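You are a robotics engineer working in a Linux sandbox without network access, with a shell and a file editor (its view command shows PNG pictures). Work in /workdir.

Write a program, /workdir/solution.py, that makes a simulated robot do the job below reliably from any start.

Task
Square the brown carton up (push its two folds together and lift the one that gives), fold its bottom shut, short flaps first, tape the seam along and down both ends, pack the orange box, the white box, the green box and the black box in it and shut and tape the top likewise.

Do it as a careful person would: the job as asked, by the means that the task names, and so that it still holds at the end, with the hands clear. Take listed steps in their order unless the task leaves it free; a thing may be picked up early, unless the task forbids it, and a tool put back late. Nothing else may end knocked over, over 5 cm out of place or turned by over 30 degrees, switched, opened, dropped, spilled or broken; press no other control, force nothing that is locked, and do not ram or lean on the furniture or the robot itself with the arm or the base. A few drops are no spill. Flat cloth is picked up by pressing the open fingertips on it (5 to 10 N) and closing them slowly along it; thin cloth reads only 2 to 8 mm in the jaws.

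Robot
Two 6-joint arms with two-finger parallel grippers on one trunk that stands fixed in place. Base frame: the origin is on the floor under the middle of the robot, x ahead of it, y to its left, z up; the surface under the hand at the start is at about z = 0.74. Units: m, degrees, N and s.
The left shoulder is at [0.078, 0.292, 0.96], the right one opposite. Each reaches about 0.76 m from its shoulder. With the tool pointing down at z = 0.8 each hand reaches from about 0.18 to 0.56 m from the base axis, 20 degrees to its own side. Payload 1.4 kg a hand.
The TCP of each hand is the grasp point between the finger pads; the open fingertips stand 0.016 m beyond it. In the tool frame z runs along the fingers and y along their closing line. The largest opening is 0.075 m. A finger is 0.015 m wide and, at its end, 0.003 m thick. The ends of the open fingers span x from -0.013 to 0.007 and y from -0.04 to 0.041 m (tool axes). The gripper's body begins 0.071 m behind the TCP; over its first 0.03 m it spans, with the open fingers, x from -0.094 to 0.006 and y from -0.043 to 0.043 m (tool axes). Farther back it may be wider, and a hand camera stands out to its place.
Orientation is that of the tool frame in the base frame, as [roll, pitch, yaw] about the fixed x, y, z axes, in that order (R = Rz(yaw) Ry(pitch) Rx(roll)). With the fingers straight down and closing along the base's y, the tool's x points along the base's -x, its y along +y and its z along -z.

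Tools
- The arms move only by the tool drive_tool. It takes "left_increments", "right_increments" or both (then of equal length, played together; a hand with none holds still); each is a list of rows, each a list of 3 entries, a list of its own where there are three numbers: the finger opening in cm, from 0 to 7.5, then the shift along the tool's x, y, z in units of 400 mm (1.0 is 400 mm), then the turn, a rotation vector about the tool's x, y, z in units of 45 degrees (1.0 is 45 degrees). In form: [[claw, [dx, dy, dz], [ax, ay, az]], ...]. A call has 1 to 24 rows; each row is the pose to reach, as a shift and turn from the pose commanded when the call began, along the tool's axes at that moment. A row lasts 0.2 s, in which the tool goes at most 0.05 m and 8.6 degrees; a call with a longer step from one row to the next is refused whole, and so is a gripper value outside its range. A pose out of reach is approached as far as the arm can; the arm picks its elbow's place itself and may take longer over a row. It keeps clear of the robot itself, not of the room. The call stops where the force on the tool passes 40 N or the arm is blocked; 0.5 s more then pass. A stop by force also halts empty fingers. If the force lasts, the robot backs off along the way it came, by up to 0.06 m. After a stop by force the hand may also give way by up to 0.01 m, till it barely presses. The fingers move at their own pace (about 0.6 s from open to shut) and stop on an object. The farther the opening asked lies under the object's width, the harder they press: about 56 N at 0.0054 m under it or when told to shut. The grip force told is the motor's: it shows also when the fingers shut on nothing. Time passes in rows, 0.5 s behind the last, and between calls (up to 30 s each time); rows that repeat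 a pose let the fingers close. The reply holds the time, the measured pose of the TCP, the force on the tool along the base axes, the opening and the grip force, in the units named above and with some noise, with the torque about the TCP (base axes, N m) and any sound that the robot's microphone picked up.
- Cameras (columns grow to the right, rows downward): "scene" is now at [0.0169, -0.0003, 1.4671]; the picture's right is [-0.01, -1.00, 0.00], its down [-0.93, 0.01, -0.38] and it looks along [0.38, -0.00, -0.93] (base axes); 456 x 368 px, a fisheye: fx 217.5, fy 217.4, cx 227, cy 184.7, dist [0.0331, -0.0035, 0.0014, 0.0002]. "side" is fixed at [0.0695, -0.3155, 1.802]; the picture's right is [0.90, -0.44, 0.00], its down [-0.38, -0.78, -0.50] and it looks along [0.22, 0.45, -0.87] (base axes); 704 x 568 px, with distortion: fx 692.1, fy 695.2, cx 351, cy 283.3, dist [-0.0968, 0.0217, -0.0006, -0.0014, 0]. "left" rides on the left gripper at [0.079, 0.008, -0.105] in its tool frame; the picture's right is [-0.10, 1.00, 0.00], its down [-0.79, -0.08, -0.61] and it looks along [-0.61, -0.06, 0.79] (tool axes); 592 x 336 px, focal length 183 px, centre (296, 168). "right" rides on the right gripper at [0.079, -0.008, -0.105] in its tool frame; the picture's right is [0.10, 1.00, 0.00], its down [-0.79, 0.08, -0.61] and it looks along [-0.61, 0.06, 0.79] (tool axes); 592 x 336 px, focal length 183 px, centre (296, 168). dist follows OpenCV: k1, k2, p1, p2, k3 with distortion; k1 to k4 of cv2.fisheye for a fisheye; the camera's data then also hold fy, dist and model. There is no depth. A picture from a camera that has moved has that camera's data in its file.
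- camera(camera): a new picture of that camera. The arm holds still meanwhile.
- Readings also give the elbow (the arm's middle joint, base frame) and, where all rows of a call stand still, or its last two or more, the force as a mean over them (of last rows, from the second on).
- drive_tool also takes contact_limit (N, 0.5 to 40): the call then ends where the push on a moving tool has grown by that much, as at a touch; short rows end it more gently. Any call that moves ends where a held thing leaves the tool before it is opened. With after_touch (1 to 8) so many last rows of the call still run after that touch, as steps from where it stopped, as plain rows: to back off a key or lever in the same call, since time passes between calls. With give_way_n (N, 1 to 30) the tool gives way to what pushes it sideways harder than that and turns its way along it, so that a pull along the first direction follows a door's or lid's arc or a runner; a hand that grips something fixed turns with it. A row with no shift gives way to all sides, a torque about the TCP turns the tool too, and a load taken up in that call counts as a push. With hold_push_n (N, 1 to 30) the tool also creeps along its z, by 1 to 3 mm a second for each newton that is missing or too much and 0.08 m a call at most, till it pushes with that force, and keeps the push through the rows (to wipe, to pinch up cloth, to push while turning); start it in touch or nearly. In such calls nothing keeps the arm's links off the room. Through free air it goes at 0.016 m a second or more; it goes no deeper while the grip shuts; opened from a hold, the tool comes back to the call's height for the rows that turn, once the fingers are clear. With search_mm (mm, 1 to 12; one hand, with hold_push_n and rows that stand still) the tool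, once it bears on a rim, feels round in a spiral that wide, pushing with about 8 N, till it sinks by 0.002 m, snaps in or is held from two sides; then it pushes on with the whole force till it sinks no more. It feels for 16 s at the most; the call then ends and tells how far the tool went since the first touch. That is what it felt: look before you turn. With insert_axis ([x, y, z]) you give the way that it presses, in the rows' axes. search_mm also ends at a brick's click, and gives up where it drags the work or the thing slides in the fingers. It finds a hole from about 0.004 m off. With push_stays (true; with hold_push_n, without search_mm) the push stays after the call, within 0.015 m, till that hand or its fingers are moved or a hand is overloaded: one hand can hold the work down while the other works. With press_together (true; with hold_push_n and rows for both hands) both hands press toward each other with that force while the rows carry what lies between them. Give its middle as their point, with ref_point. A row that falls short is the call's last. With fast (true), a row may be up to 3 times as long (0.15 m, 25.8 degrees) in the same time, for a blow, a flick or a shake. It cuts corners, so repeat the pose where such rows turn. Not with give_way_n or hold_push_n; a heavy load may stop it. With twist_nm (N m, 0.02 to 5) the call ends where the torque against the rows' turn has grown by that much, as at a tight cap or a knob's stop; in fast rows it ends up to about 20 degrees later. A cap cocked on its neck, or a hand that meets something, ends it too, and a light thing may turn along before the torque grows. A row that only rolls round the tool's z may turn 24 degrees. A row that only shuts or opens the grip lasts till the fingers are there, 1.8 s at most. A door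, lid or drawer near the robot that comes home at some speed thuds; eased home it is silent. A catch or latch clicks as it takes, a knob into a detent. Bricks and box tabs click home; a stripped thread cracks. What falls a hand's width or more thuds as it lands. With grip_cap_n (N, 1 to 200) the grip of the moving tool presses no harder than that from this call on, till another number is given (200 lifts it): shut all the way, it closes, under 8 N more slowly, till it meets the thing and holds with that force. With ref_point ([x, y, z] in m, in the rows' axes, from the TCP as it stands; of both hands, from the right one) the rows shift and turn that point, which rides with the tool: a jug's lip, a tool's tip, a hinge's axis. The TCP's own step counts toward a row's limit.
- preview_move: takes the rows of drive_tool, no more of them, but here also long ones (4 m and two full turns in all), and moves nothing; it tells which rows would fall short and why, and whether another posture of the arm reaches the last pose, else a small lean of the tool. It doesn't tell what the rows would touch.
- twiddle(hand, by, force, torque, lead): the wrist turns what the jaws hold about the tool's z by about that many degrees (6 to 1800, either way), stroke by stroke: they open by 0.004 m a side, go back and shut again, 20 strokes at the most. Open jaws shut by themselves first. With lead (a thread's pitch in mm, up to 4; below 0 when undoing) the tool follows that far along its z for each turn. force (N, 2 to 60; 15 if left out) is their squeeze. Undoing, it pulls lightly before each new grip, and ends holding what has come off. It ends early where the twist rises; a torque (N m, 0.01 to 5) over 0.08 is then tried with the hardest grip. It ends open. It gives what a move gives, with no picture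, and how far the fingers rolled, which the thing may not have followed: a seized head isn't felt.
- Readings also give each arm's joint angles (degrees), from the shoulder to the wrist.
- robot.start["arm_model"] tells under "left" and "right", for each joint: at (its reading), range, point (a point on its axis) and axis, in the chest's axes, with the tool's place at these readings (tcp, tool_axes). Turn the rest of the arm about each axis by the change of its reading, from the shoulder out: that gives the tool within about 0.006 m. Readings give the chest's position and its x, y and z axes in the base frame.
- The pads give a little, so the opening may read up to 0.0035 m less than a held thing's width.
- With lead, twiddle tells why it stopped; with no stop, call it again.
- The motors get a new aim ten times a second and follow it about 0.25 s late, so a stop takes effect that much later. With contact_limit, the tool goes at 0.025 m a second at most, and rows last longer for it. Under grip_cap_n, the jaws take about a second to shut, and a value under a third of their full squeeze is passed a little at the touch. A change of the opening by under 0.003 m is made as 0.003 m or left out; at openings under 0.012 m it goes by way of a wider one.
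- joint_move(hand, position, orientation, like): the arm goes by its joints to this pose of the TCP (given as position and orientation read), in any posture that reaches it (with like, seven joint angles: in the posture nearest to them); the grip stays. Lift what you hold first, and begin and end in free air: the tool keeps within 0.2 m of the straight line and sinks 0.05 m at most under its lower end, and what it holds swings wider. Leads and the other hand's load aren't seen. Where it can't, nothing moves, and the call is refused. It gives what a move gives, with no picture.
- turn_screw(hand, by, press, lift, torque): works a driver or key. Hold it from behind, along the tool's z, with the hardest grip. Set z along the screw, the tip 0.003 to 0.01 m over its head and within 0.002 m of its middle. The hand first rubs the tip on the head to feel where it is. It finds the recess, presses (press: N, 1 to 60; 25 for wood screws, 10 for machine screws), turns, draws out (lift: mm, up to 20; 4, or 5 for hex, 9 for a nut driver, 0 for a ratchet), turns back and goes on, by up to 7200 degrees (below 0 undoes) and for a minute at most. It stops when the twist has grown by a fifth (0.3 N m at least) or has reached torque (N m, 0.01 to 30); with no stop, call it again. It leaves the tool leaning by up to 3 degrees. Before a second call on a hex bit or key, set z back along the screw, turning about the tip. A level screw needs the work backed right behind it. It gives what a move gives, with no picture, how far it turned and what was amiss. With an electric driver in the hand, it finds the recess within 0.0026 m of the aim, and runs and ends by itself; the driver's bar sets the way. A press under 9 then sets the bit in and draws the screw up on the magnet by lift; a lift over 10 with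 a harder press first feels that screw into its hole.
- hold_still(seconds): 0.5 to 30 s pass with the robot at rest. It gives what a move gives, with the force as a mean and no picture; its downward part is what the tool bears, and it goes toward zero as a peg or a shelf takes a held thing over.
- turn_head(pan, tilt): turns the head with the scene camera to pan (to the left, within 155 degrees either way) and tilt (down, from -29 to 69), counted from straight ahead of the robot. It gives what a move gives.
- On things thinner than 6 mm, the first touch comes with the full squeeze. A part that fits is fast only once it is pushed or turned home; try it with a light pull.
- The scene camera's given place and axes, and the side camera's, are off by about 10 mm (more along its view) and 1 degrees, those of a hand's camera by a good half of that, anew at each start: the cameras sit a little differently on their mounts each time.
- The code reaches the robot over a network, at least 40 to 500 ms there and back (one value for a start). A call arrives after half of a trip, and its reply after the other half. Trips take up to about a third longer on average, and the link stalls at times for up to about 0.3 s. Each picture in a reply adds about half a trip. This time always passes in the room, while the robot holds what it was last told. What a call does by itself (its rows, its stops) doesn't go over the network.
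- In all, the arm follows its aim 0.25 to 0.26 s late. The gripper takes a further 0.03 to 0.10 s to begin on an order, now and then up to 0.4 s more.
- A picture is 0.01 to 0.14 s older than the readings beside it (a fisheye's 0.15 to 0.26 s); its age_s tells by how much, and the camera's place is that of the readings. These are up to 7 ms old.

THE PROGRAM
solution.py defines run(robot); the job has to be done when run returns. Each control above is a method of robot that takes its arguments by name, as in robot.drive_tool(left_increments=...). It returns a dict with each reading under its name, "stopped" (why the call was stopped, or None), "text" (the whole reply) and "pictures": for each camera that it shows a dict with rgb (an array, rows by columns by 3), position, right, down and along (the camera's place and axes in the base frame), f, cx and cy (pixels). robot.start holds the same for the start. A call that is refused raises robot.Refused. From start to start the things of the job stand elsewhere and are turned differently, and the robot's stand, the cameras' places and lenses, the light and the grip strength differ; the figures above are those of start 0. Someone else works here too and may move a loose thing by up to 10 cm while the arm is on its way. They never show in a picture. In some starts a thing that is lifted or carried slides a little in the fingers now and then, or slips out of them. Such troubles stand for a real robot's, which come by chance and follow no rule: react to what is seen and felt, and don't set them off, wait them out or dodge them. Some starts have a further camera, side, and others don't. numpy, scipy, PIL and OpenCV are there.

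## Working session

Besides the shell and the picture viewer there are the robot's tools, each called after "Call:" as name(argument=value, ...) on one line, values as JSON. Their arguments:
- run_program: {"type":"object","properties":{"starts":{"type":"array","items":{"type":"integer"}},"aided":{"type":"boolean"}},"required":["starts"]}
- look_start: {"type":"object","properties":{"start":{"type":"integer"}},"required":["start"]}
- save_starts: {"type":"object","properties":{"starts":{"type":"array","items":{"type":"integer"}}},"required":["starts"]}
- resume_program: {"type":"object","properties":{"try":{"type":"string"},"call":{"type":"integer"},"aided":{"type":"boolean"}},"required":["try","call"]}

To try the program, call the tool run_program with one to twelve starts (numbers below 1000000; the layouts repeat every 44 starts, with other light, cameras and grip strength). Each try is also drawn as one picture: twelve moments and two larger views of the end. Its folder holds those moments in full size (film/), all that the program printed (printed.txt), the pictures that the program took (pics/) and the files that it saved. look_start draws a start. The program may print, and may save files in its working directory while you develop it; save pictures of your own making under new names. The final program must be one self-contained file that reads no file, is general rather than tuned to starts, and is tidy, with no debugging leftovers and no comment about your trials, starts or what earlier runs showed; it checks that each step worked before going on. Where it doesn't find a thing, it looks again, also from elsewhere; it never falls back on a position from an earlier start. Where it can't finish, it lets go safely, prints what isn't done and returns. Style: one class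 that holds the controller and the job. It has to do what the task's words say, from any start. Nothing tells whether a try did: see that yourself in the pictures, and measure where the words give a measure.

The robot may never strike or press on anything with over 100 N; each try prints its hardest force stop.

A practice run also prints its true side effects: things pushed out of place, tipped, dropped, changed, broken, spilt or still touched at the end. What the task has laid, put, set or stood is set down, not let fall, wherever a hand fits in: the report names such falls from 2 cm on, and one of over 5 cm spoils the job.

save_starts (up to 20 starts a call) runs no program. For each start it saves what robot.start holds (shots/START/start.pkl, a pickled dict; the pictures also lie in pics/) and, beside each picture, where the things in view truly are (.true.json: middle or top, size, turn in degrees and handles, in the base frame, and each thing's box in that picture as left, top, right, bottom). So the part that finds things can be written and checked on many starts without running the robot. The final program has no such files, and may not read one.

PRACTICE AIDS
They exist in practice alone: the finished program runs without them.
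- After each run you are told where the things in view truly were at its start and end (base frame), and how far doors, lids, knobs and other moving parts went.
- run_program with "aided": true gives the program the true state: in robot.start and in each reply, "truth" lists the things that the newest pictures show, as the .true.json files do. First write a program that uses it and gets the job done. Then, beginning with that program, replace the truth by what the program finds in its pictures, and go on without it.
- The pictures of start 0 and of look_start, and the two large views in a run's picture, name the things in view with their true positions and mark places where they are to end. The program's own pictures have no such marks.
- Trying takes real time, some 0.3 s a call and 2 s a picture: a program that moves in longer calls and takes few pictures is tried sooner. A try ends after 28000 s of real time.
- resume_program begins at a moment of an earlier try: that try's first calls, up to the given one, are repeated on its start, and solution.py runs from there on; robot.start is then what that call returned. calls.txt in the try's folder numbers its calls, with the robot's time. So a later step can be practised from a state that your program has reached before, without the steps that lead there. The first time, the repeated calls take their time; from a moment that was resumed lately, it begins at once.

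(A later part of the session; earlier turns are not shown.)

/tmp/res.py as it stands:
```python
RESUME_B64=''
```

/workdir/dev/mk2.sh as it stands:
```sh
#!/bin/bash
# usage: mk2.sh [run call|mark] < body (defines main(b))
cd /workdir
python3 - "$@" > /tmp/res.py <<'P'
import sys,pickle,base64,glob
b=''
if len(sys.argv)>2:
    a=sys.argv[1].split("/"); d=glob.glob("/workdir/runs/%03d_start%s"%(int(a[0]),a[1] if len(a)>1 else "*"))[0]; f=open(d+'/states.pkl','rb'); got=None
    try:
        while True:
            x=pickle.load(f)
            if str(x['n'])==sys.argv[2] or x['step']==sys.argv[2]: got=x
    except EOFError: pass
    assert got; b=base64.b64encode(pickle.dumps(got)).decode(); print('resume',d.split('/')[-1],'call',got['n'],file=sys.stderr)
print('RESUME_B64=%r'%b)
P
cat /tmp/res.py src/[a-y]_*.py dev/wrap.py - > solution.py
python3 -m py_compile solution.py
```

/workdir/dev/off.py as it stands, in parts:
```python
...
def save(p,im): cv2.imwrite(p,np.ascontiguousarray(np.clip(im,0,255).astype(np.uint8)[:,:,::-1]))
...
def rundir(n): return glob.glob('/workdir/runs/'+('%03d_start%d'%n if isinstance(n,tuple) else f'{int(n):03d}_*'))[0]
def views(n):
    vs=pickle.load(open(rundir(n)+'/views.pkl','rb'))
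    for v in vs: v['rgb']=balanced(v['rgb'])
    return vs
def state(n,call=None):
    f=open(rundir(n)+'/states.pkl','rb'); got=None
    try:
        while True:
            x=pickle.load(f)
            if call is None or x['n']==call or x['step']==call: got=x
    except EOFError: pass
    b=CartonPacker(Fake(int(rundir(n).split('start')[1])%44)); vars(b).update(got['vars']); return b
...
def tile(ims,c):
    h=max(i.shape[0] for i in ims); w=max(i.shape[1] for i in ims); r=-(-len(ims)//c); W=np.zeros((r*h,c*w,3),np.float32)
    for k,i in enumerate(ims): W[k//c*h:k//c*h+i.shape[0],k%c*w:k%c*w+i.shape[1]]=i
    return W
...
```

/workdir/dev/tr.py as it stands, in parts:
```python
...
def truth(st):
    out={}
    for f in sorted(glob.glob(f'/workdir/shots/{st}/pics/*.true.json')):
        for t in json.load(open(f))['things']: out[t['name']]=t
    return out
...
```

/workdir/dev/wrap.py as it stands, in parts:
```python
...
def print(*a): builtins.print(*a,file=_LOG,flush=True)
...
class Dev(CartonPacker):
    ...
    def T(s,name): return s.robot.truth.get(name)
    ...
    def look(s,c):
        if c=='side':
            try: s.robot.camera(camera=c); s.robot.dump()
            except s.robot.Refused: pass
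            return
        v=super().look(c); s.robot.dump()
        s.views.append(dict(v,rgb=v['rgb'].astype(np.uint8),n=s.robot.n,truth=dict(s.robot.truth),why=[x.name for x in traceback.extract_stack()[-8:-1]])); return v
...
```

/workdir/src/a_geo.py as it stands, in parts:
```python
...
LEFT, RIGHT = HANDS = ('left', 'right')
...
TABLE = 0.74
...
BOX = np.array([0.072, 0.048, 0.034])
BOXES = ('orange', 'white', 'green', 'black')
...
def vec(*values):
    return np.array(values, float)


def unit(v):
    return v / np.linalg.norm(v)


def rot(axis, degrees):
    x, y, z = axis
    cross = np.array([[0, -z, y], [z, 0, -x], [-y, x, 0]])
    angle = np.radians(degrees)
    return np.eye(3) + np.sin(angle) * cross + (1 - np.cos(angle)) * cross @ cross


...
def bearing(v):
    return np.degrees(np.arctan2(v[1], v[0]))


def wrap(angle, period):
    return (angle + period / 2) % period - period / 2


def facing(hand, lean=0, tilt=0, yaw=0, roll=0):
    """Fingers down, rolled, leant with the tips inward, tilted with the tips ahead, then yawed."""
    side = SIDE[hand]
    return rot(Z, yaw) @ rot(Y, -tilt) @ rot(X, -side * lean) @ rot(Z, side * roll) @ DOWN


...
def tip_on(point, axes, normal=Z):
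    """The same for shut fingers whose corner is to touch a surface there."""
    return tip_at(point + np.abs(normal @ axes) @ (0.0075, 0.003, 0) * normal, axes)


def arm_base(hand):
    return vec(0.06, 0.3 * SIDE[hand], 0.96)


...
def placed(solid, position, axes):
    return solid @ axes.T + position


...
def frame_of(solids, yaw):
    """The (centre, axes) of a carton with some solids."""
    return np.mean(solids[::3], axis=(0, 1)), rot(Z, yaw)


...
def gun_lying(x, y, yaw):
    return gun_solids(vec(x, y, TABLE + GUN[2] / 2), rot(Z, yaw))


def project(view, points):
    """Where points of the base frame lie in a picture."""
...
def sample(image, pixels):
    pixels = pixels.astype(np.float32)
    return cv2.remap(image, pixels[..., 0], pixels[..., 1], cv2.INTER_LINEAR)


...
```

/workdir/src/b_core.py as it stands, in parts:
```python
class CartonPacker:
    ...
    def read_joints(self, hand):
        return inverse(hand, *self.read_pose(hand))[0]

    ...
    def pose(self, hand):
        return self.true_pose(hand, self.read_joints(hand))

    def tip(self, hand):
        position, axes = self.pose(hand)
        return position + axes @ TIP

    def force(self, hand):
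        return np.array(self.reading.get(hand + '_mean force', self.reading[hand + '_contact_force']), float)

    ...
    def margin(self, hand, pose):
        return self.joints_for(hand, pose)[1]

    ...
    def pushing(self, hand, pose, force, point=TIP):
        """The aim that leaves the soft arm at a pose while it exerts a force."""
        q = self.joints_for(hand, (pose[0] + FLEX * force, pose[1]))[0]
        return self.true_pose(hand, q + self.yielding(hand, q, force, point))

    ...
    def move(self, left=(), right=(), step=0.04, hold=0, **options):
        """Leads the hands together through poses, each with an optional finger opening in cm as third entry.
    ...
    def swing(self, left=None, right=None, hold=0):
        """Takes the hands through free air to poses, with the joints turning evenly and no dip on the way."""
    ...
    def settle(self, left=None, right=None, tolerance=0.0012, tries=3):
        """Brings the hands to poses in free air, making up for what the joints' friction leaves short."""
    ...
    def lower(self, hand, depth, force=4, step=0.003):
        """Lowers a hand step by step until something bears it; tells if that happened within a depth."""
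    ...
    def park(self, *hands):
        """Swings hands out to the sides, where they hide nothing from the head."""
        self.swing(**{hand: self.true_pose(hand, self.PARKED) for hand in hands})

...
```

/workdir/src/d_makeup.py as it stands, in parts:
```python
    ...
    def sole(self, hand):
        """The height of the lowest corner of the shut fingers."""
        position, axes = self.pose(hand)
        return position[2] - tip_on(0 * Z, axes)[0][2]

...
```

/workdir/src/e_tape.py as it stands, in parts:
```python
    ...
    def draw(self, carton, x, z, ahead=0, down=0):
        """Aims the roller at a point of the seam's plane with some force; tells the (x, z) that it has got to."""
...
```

```bash
cd /workdir; grep "in carton\|MARK [gwb]" runs/074_start25/log.txt | cut -c1-170; grep -h "gun left" runs/074_start{11,25,27,34}/log.txt; cat > /tmp/a.py <<'P'
exec(open('/workdir/dev/mock.py').read())
d=rundir((74,25)); b=state((74,25),'white'); c=frame_of(b.solids,bearing(b.solids[0][4]-b.solids[0][0]))
for l in open(d+'/calls.jsonl'):
    x=json.loads(l); r=x['r']
    if 398<=x['n']<=417 and x['name']=='drive_tool':
        b.reading=r; p,R=b.pose(RIGHT); T={t['name']:t for t in r.get('truth') or []}
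        print(x['n'],(((b.tip(RIGHT)-c[0]*(1,1,0))@c[1]-TABLE*Z)*1000).round(),round(np.degrees(np.arcsin(R[:,2]@c[1][:,0]))),b.force(RIGHT).round(),r['right_grip_width'],[(n[0],((vec(*t['centre'])-c[0]*(1,1,0))@c[1]*1000-(0,0,757)).round().astype(int).tolist(),t['tilt']) for n in BOXES[:3] if (t:=T.get(n+' box'))])
vs=[v for v in views((74,4)) if v['n']>533]; print([(v['n'],v['camera']) for v in vs])
v=vs[0]; g=v['truth']['red tape gun']; print(g)
xs,ys=np.meshgrid(np.arange(-0.2,0.2,0.0007),np.arange(0.12,-0.12,-0.0007))
A=sample(v['rgb'],project(v,placed(np.dstack([xs,ys,0*xs]),vec(*g['centre']),rot(Z,g['yaw']))))
v2=[v for v in views((74,34)) if 'grasp_gun' in v['why']][2]
g=v2['truth']['red tape gun']
save('/tmp/a.png',tile([A,draw(v2,gun_lying(*g['centre'][:2],g['yaw']),1,'red')],2))
P
python3 /tmp/a.py
```

```text
== MARK bottom call 218 t=491
   in carton ('orange', [-57, -15, 7], 0, 0)
   in carton ('orange', [-60, -14, 7], -2, 0) ('white', [-2, -11, 4], 0, 0)
== MARK white call 390 t=833
   in carton ('orange', [-60, -14, 7], -2, 0) ('white', [-2, -11, 4], 0, 0) ('green', [-55, -10, 41], 2, 0)
== MARK green call 421 t=887
   in carton ('orange', [-72, -9, 7], -4, 0) ('white', [-9, -12, 4], -1, 0) ('green', [-46, -7, 43], -2, 34) ('black', [10, -12, 38], -1, 0)
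== MARK black call 451 t=940
   gun left [-1.  4. -2.] [-2.  5. -0.]
   gun left [ 0.  5. -2.] [-1.  5. -0.]
   gun left [ 2.  4. -4.] [ 0.  5. -4.]
   gun left [-4. -0.  3.] [-5. -1.  3.]
   gun left [-6. -0.  3.] [-5. -1.  3.]
   gun left [1. 6. 3.] [1. 5. 4.]
   gun left [3. 6. 4.] [3. 6. 3.]
398 [-141. -321.   19.] 9 [-0. -1.  2.] 0.0659 [('o', [-60, -14, 7], 0), ('w', [-2, -11, 4], 0), ('g', [-129, -326, 0], 0)]
399 [-142. -321.   18.] 9 [-1.  0.  2.] 0.0462 [('o', [-60, -14, 7], 0), ('w', [-2, -11, 4], 0), ('g', [-128, -325, 0], 0)]
400 [-140. -325.   86.] 10 [-0. -0. -2.] 0.0462 [('o', [-60, -14, 7], 0), ('w', [-2, -11, 4], 0), ('g', [-126, -327, 67], 1)]
401 [-138. -326.  206.] 10 [-0.  1. -2.] 0.0462 [('o', [-60, -14, 7], 0), ('w', [-2, -11, 4], 0), ('g', [-126, -329, 187], 1)]
402 [-32. -26. 209.] -11 [-3. -1. -2.] 0.0462 [('o', [-60, -14, 7], 0), ('w', [-2, -11, 4], 0), ('g', [-32, -10, 191], 11)]
403 [-33. -26. 209.] -11 [-3. -2. -2.] 0.0462 [('o', [-60, -14, 7], 0), ('w', [-2, -11, 4], 0), ('g', [-32, -10, 192], 11)]
405 [-38. -28. 126.] -19 [-0. -1.  0.] 0.0462 [('o', [-60, -14, 7], 0), ('w', [-2, -11, 4], 0), ('g', [-37, -11, 108], 19)]
406 [-52. -29. 108.] -20 [ 2.  2. -2.] 0.0462 [('o', [-60, -14, 7], 0), ('w', [-2, -11, 4], 0), ('g', [-51, -13, 89], 20)]
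407 [-46. -27. 110.] -19 [ 1.  0. -1.] 0.0462 [('o', [-60, -14, 7], 0), ('w', [-2, -11, 4], 0), ('g', [-46, -11, 91], 19)]
408 [-48. -27. 109.] -19 [-1. -1. -0.] 0.0462 [('o', [-60, -14, 7], 0), ('w', [-2, -11, 4], 0), ('g', [-47, -11, 91], 19)]
409 [-58. -27.  85.] -20 [ 0. -0.  1.] 0.0462 [('o', [-60, -14, 7], 0), ('w', [-2, -11, 4], 0), ('g', [-57, -12, 67], 20)]
410 [-57. -27.  81.] -20 [-0. -0.  0.] 0.0462 [('o', [-60, -14, 7], 0), ('w', [-2, -11, 4], 0), ('g', [-56, -12, 64], 19)]
411 [-56. -27.  79.] -20 [-0. -1.  0.] 0.0462 [('o', [-60, -14, 7], 0), ('w', [-2, -11, 4], 0), ('g', [-56, -12, 61], 19)]
412 [-56. -27.  76.] -20 [-0. -0.  0.] 0.0462 [('o', [-60, -14, 7], 0), ('w', [-2, -11, 4], 0), ('g', [-55, -12, 58], 19)]
413 [-56. -27.  73.] -20 [-0. -0.  1.] 0.0462 [('o', [-60, -14, 7], 0), ('w', [-2, -11, 4], 0), ('g', [-55, -12, 55], 19)]
414 [-55. -27.  69.] -20 [-0. -1.  0.] 0.0462 [('o', [-60, -14, 7], 0), ('w', [-2, -11, 4], 0), ('g', [-54, -11, 52], 19)]
415 [-56. -27.  67.] -20 [-1. -0.  0.] 0.0462 [('o', [-60, -14, 7], 0), ('w', [-2, -11, 4], 0), ('g', [-55, -12, 49], 19)]
416 [-56. -27.  65.] -20 [1. 0. 4.] 0.0462 [('o', [-60, -14, 7], 0), ('w', [-3, -11, 4], 0), ('g', [-55, -11, 48], 19)]
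417 [-57. -27.  64.] -20 [-1. -1.  1.] 0.055 [('o', [-60, -14, 7], 0), ('w', [-2, -11, 4], 0), ('g', [-58, -11, 41], 0)]
[(542, 'scene'), (544, 'scene'), (547, 'scene'), (550, 'left')]
{'name': 'red tape gun', 'centre': [0.332, 0.387, 0.767], 'size': [0.307, 0.125, 0.058], 'yaw': -133.0, 'tilt': 176, 'foot_top_z': [0.727, 0.808], 'handles': [[0.409, 0.443, 0.761]]}Traceback (most recent call last):
  File "/tmp/a.py", line 13, in <module>
    g=v2['truth']['red tape gun']
      ~~~~~~~~~~~^^^^^^^^^^^^^^^^
KeyError: 'red tape gun'
```

View /tmp/a.png

```text
The path /tmp/a.png does not exist. Please provide a valid path.
```

```bash
cd /workdir; cat > /tmp/a.py <<'P'
exec(open('/workdir/dev/mock.py').read())
vs=[v for v in views((74,4)) if v['n']>533]
v=vs[0]; g=v['truth']['red tape gun']
xs,ys=np.meshgrid(np.arange(-0.2,0.2,0.0007),np.arange(0.12,-0.12,-0.0007))
A=sample(v['rgb'],project(v,placed(np.dstack([xs,ys,0*xs]),vec(*g['centre']),rot(Z,g['yaw']))))
V2=[v for v in views((74,34)) if 'grasp_gun' in v['why']]; print([v['n'] for v in V2])
save('/tmp/a.png',tile([A,vs[3]['rgb']]+[draw(v2,gun_lying(0.407,0.371,-105),1,'red') for v2 in V2[2:4]],2))
P
python3 /tmp/a.py; grep "gunfit" runs/074_start{34,11,25,27}/log.txt | cut -c10-
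```

```text
[306, 322, 348, 366, 385, 403, 654, 672, 748, 766]
start34/log.txt:   gunfit [0.514 0.439 3.542] [87 85]
start34/log.txt:   gunfit [  0.441   0.372 -86.769] [88 55]
start34/log.txt:   gunfit [   0.409    0.374 -104.787] [87 52]
start34/log.txt:   gunfit [   0.41     0.374 -104.671] [90 52]
start34/log.txt:   gunfit [   0.409    0.378 -105.788] [88 44]
start34/log.txt:   gunfit [   0.41     0.374 -104.622] [90 56]
start34/log.txt:   gunfit [   0.408    0.371 -104.035] [88 52]
start34/log.txt:   gunfit [   0.408    0.37  -104.163] [86 54]
start34/log.txt:   gunfit [   0.407    0.37  -103.609] [88 53]
start34/log.txt:   gunfit [  0.499   0.396 -41.155] [88 87]
start11/log.txt:   gunfit [0.494 0.29  7.287] [83 78]
start11/log.txt:   gunfit [   0.408    0.226 -104.115] [88 74]
start11/log.txt:   gunfit [   0.407    0.224 -103.037] [87 72]
start11/log.txt:   gunfit [   0.405    0.223 -102.452] [83 74]
start25/log.txt:   gunfit [0.391 0.293 7.658] [84 80]
start25/log.txt:   gunfit [   0.409    0.225 -104.241] [86 71]
start27/log.txt:   gunfit [ 0.591  0.329 -0.329] [82 81]
start27/log.txt:   gunfit [   0.416    0.267 -104.223] [87 61]
start27/log.txt:   gunfit [   0.418    0.264 -104.018] [87 62]
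start27/log.txt:   gunfit [   0.416    0.264 -104.671] [81 59]
```

View /tmp/a.png

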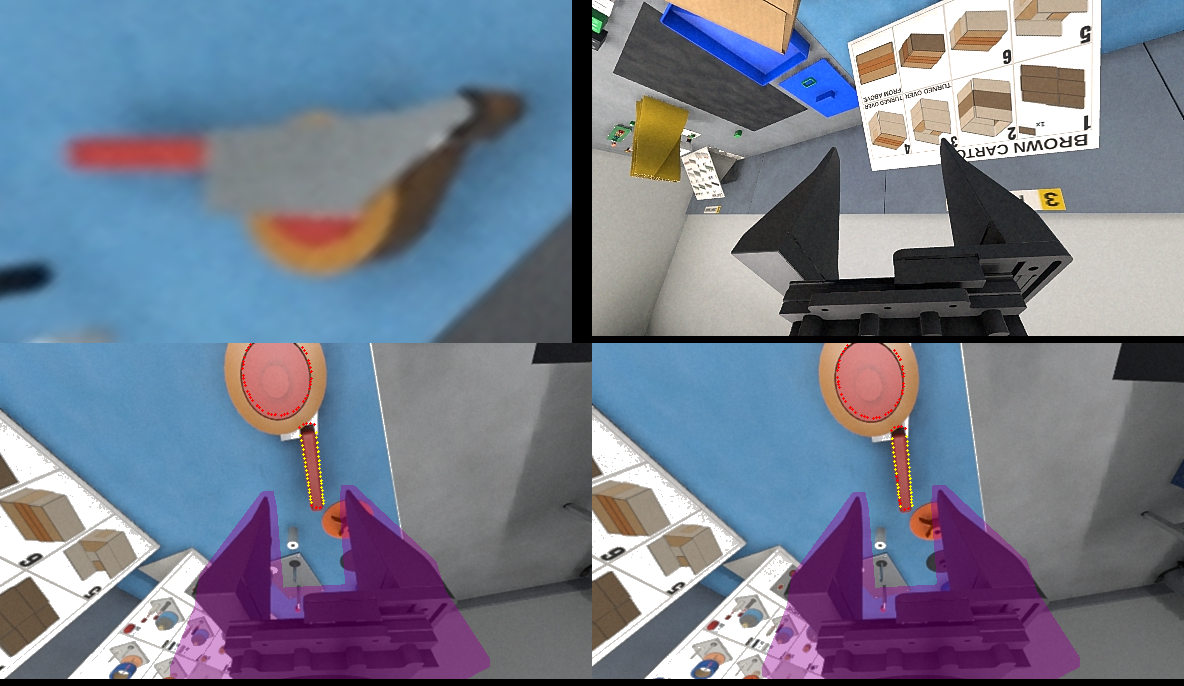

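```bash
cd /workdir; cat > dev/bh.py <<'P'
# bh.py run start from to hand colour : true-ish tip and box per call
exec(open('/workdir/dev/mock.py').read())
r_,s_,a,z=map(int,sys.argv[1:5]); h,c=sys.argv[5:7]; b=state((r_,s_),'end')
for l in open(rundir((r_,s_))+'/calls.jsonl'):
    x=json.loads(l); r=x['r']
    if a<=x['n']<=z and x['name']=='drive_tool':
        b.reading=r; T={t['name']:t for t in r.get('truth') or []}; t=T.get(c+' box') or T.get(c,{})
        print(x['n'],b.tip(h).round(3),b.read_joints(h).round().astype(int),'m%d'%b.margin(h,b.pose(h)),b.force(h).round(),r[h+'_grip_width'],t.get('centre'),t.get('yaw'),t.get('tilt'),(r['stopped'] or '')[30:70])
P
python3 dev/bh.py 74 0 527 541 right white; python3 dev/bh.py 74 3 75 84 right orange;  python3 dev/bh.py 74 1 61 69 right white
```

```text
529 [ 0.277 -0.383  0.88 ] [-20  -8 130  48  88 -16] m40 [ 1. -0.  1.] 0.066 [0.307, -0.382, 0.757] -1.0 0 
531 [ 0.283 -0.383  0.813] [-19   2 137  31  88 -16] m37 [ 0. -0.  0.] 0.066 [0.307, -0.382, 0.757] -1.0 0 
532 [ 0.289 -0.384  0.787] [-19   6 140  22  88 -16] m34 [-0. -0.  1.] 0.066 [0.252, -0.353, 0.757] -1.0 0 
533 [ 0.284 -0.381  0.765] [-19  11 142  18  87 -17] m33 [-4. -4. 34.] 0.0657 [0.246, -0.349, 0.757] -1.0 0 
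534 [ 0.295 -0.376  0.765] [-19  11 141  16  85 -16] m33 [-2.  0. 35.] 0.0242 [0.243, -0.343, 0.757] -3.0 0  the force on the tool passed its limit 
535 [ 0.288 -0.372  0.761] [-19  12 142  17  84 -16] m33 [ 0. -0.  2.] 0.0 [0.243, -0.344, 0.757] -3.0 0 
536 [ 0.289 -0.372  0.756] [-19  13 142  15  84 -16] m32 [1. 0. 2.] 0.0 [0.243, -0.343, 0.757] -3.0 0 
537 [ 0.29  -0.372  0.751] [-19  14 143  13  84 -16] m32 [ 1. -0.  3.] 0.0 [0.243, -0.343, 0.757] -3.0 0 
538 [ 0.291 -0.372  0.746] [-19  15 143  12  84 -16] m32 [ 2. -0.  3.] 0.0 [0.242, -0.343, 0.757] -3.0 0 
539 [ 0.288 -0.371  0.742] [-19  16 143  11  84 -16] m31 [1. 0. 2.] 0.0 [0.239, -0.343, 0.757] -4.0 0 
540 [ 0.288 -0.371  0.742] [-19  16 143  11  84 -16] m31 [ 0. -1.  1.] 0.0 [0.239, -0.343, 0.757] -4.0 0 
541 [ 0.288 -0.369  0.742] [-19  16 143  11  84 -16] m31 [ 0. -1.  2.] 0.0121 [0.239, -0.343, 0.757] -4.0 0 
75 [ 0.415 -0.305  0.871] [ 0 25 95 55 91 -1] m33 [-0.  0. -2.] 0.0623 [0.729, -0.091, 0.757] -178.0 0 
76 [ 0.18  -0.513  0.995] [-65 -10 105  69  90  -1] m18 [ 1. -2.  1.] 0.0623 [0.729, -0.091, 0.757] -178.0 0 
78 [ 0.707 -0.098  0.879] [19 59 48 22 96 12] m22 [-5. -1. -0.] 0.0662 [0.729, -0.091, 0.757] -178.0 0 
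80 [ 0.749 -0.087  0.815] [19 80 21 24 96 12] m1 [-2. -1.  1.] 0.0662 [0.729, -0.091, 0.757] -178.0 0 
81 [ 0.747 -0.089  0.806] [19 79 27 20 98 11] m3 [ 1. -0. -2.] 0.0662 [0.729, -0.092, 0.757] -178.0 0  the force on the tool passed its limit 
82 [ 0.751 -0.088  0.818] [19 75 32 16 98 11] m6 [ 4.  2. -1.] 0.0751 [0.729, -0.092, 0.757] -178.0 0 
83 [ 0.716 -0.095  0.936] [19 57 40 26 98 11] m13 [ 5.  1. -0.] 0.0751 [0.729, -0.092, 0.757] -178.0 0 
84 [ 0.18  -0.513  0.977] [-68 -10 110  65  87  -2] m22 [ 0. -1.  0.] 0.0751 [0.729, -0.092, 0.757] -178.0 0 
61 [ 0.53  -0.071  0.81 ] [26 68 35 68 90 -2] m8 [-1. -0.  1.] 0.0664 [0.522, -0.072, 0.757] 25.0 0 
62 [ 0.532 -0.071  0.782] [26 68 40 62 90 -2] m13 [-4. -3.  1.] 0.0664 [0.522, -0.072, 0.757] 25.0 0 
63 [ 0.536 -0.069  0.782] [26 69 38 62 90 -1] m11 [-4. -2.  0.] 0.0664 [0.522, -0.072, 0.757] 25.0 0 
64 [ 0.534 -0.07   0.757] [26 70 42 58 90 -1] m15 [-2. -0.  1.] 0.0664 [0.522, -0.072, 0.757] 25.0 0 
65 [ 0.536 -0.07   0.757] [26 71 41 58 90 -1] m14 [-4. -2.  2.] 0.0463 [0.522, -0.072, 0.757] 25.0 0 
66 [ 0.537 -0.069  0.817] [26 70 28 71 90 -1] m3 [ 3.  1. -2.] 0.0463 [0.538, -0.064, 0.832] 25.0 4 
67 [ 0.369 -0.139  0.829] [ 27  21 110  39  96  24] m49 [-2. -0. -1.] 0.0463 [0.306, -0.167, 0.796] 0.0 8  the arm was blocked; the commanded pose
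68 [ 0.362 -0.143  0.823] [ 27  22 111  39  96  24] m48 [-2. -1. -0.] 0.0463 [0.34, -0.149, 0.817] 1.0 3 
69 [ 0.365 -0.143  0.82 ] [ 27  22 111  38  96  24] m49 [-0. -0.  0.] 0.0463 [0.356, -0.14, 0.823] 1.0 1 
```

```bash
cd /workdir; cat dev/tr.py | head -20; cat > /tmp/a.py <<'P'
exec(open('/workdir/dev/mock.py').read())
out=[]
for s in range(44):
    T=truth(s)
    for c in BOXES:
        t=T.get(c+' box')
        if not t: out.append((0.9,s,c)); continue
        p=vec(*t['centre'][:2]); h=min(HANDS,key=lambda h:np.linalg.norm(p-arm_base(h)[:2])); d=p-arm_base(h)[:2]
        out.append((round(float(np.linalg.norm(d)),3),s,c,h[0],t['centre'][:2],round(wrap(t['yaw']-bearing(d),180))))
for o in sorted(out,key=lambda o:-o[0])[:22]: print(o)
P
python3 /tmp/a.py
dev/mk2.sh 74/3 76 <<'P'
def main(b):
    b.look('scene'); h=RIGHT
    for claw,F in ((0,5),(3,5),(0,9)):
        t=b.T('orange box'); c=vec(*t['centre'][:2],TABLE+BOX[2]); d=unit((c-arm_base(h))*(1,1,0)); axes=facing(h,0,50,bearing(d))
        def at(s,up,f=0): return (*b.pushing(h,tip_on(c-(0.015+s)*d+up*Z,axes),-f*Z-0.6*f*d*(s>0)),claw)
        b.swing(right=at(0,0.06)); b.settle(right=at(0,0.015)); b.lower(h,0.03,4); z=b.sole(h)-c[2]; print('touch',z,b.force(h),b.margin(h,b.pose(h)))
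        b.move(right=at(0,z,F),hold=2); print(b.force(h))
        for s in (0.01,0.02,0.03):
            b.move(right=at(s,z,F),step=0.005,hold=1); print(claw,F,s,b.tip(h).round(3),b.force(h),b.T('orange box'))
        b.move(right=at(0.03,0.06)); b.park(h); b.look('scene')
P
```

```text
import json,glob,numpy as np
def truth(st):
    out={}
    for f in sorted(glob.glob(f'/workdir/shots/{st}/pics/*.true.json')):
        for t in json.load(open(f))['things']: out[t['name']]=t
    return out
def flat_true(T):
    """centre xy and yaw of the flat carton"""
    if isinstance(T,list): T={t['name']:t for t in T}
    off={'back wall':-0.065,'front wall':0.065,'left wall':0.095,'right wall':-0.095}; out=[]
    for n,o in off.items():
        t=T.get('brown carton '+n)
        if t:
            a=np.array(t['axis']); a=a*np.sign(a[0]); yaw=np.arctan2(a[1],a[0])
            out.append(np.r_[np.array(t['centre'][:2])-o*np.array([-np.sin(yaw),np.cos(yaw)]),np.degrees(yaw)])
    return np.mean(out,0) if out else None
(0.728, 22, 'white', 'l', [0.729, 0.012], 86)
(0.724, 8, 'black', 'l', [0.722, 0.007], -53)
(0.714, 3, 'white', 'r', [0.713, -0.01], -20)
(0.702, 29, 'green', 'l', [0.699, 0.01], 15)
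(0.701, 3, 'orange', 'r', [0.729, -0.091], -15)
(0.695, 19, 'white', 'r', [0.716, -0.071], -51)
(0.695, 34, 'white', 'r', [0.688, -0.002], 88)
(0.691, 29, 'black', 'l', [0.721, 0.099], -85)
(0.689, 19, 'black', 'l', [0.728, 0.13], -66)
(0.677, 14, 'green', 'r', [0.68, -0.028], 37)
(0.677, 39, 'white', 'l', [0.669, 0.004], -87)
(0.674, 28, 'green', 'r', [0.725, -0.193], -84)
(0.673, 14, 'white', 'l', [0.718, 0.158], 86)
(0.668, 18, 'orange', 'l', [0.672, 0.033], -35)
(0.664, 6, 'white', 'l', [0.659, 0.013], -66)
(0.66, 5, 'orange', 'r', [0.668, -0.043], 86)
(0.658, 3, 'black', 'l', [0.714, 0.23], -80)
(0.657, 27, 'orange', 'l', [0.68, 0.083], -84)
(0.651, 40, 'green', 'r', [0.656, -0.037], 78)
(0.65, 15, 'green', 'l', [0.676, 0.092], -55)
(0.644, 37, 'green', 'l', [0.665, 0.08], -69)
(0.643, 21, 'green', 'l', [0.646, 0.035], -47)resume 074_start3 call 76
```

Call:
resume_program(try="074_start3", call=76, aided=true)

```text
start 3: the program ran to its end; ended at 252 s after 62 calls; force stops 0; side effects: none; picture: runs/075_start3/film.png
truly, at the start (base frame, m): brown carton middle [0.413, 0.095, 0.742], turned -65.0 degrees; orange box middle [0.729, -0.091, 0.757], turned -178.0 degrees; brown carton inside top [0.378, 0.078, 0.808], turned -65.0 degrees; white box middle [0.713, -0.01, 0.757], turned -176.0 degrees; green box middle [0.571, 0.186, 0.757], turned 61.0 degrees; black box middle [0.714, 0.23, 0.757], turned 94.0 degrees; brown carton left wall middle [0.4, 0.122, 0.748], turned to 2.0 degrees (shut 90.0, open 0.0); brown carton back bottom flap middle [0.398, -0.056, 0.75], turned to 0.0 degrees (shut 90.0, open 0.0); brown carton left top flap middle [0.468, 0.154, 0.748], turned to 0.0 degrees (shut 90.0, open 0.0); brown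 carton left bottom flap middle [0.333, 0.09, 0.748], turned to 0.0 degrees (shut 90.0, open 0.0); brown carton front top flap middle [0.485, 0.129, 0.742], turned to 0.0 degrees (shut 90.0, open 0.0); brown carton back wall middle [0.469, -0.022, 0.75], turned to 178.0 degrees (shut 90.0, open 0.0); brown carton front bottom flap middle [0.342, 0.061, 0.742], turned to 0.0 degrees (shut 90.0, open 0.0); red tape gun middle [0.544, 0.373, 0.769], turned 7.0 degrees; brown carton back top flap middle [0.54, 0.011, 0.75], turned to 0.0 degrees (shut 90.0, open 0.0); roll hub middle [0.39, 0.555, 0.756], turned -90.0 degrees
truly, at the end (base frame, m): brown carton middle [0.413, 0.095, 0.742], turned -65.0 degrees; orange box middle [0.729, -0.091, 0.757], turned -178.0 degrees; brown carton inside top [0.378, 0.078, 0.808], turned -65.0 degrees; white box middle [0.713, -0.01, 0.757], turned -176.0 degrees; green box middle [0.407, -0.304, 0.757], turned 180.0 degrees; black box middle [0.714, 0.23, 0.757], turned 94.0 degrees; roll hub middle [0.39, 0.555, 0.756], turned -90.0 degrees; clamp disc middle [0.4, 0.695, 0.747], turned -90.0 degrees; white guide roller middle [0.505, 0.535, 0.762], turned -90.0 degrees
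truly, parts that move: brown carton left wall turns from 90 (shut) to 0 (open) degrees: 2 at the start, 2 to 2 on the way, 2 at the end; brown carton back bottom flap turns from 90 (shut) to 0 (open) degrees: 0 at the start, 0 to 0.2 on the way, 0.2 at the end; brown carton left top flap turns from 90 (shut) to 0 (open) degrees: 0 at the start, 0 to 0 on the way, 0 at the end; brown carton left bottom flap turns from 90 (shut) to 0 (open) degrees: 0 at the start, 0 to 0 on the way, 0 at the end; brown carton front top flap turns from 90 (shut) to 0 (open) degrees: 0 at the start, 0 to 0 on the way, -0 at the end; brown carton back wall turns from 90 (shut) to 0 (open) degrees: 178 at the start, 178 to 178 on the way, 178 at the end; brown carton front bottom flap turns from 90 (shut) to 0 (open) degrees: 0 at the start, 0 to 0.1 on the way, 0.1 at the end; brown carton back top flap turns from 90 (shut) to 0 (open) degrees: 0 at the start, 0 to 0 on the way, 0 at the end
```

```bash
cd /workdir; cut -c1-170 runs/075_start3/log.txt
```

```text
touch 0.0015630480352795129 [-4.19 -1.54  4.54] 39.37873146168397
[2.28 0.93 5.09]
0 5 0.01 [ 0.701 -0.099  0.779] [2.4 1.7 8.2] {'name': 'orange box', 'centre': [0.729, -0.091, 0.757], 'size': [0.072, 0.048, 0.034], 'yaw': -178.0, 'tilt': 0, 'foot_top_
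0 5 0.02 [ 0.667 -0.111  0.749] [ 4.9  1.9 -0.2] {'name': 'orange box', 'centre': [0.729, -0.091, 0.757], 'size': [0.072, 0.048, 0.034], 'yaw': -178.0, 'tilt': 0, 'foot_t
0 5 0.03 [ 0.657 -0.114  0.749] [ 4.4  1.4 -2. ] {'name': 'orange box', 'centre': [0.729, -0.091, 0.757], 'size': [0.072, 0.048, 0.034], 'yaw': -178.0, 'tilt': 0, 'foot_t
touch 0.001769409445944392 [-4.17 -1.32  4.62] 38.02407342098224
[2.67 0.66 5.03]
3 5 0.01 [ 0.702 -0.099  0.779] [3.1 1.4 8.9] {'name': 'orange box', 'centre': [0.729, -0.091, 0.757], 'size': [0.072, 0.048, 0.034], 'yaw': -178.0, 'tilt': 0, 'foot_top_
3 5 0.02 [ 0.667 -0.111  0.749] [ 0.9  0.9 -1.6] {'name': 'orange box', 'centre': [0.729, -0.091, 0.757], 'size': [0.072, 0.048, 0.034], 'yaw': -178.0, 'tilt': 0, 'foot_t
3 5 0.03 [ 0.655 -0.114  0.749] [ 4.1  1.4 -1.2] {'name': 'orange box', 'centre': [0.729, -0.091, 0.757], 'size': [0.072, 0.048, 0.034], 'yaw': -178.0, 'tilt': 0, 'foot_t
touch 0.0013410481884639225 [-2.72 -0.94  4.87] 37.63136775625642
[1.18 0.36 8.84]
0 9 0.01 [ 0.67  -0.109  0.746] [0.1 0.2 2.9] {'name': 'orange box', 'centre': [0.729, -0.091, 0.757], 'size': [0.072, 0.048, 0.034], 'yaw': -178.0, 'tilt': 0, 'foot_top_
0 9 0.02 [ 0.663 -0.111  0.746] [6.4 2.1 3.5] {'name': 'orange box', 'centre': [0.729, -0.091, 0.757], 'size': [0.072, 0.048, 0.034], 'yaw': -178.0, 'tilt': 0, 'foot_top_
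0 9 0.03 [ 0.654 -0.114  0.746] [6.6 2.6 3.4] {'name': 'orange box', 'centre': [0.729, -0.091, 0.757], 'size': [0.072, 0.048, 0.034], 'yaw': -178.0, 'tilt': 0, 'foot_top_
```

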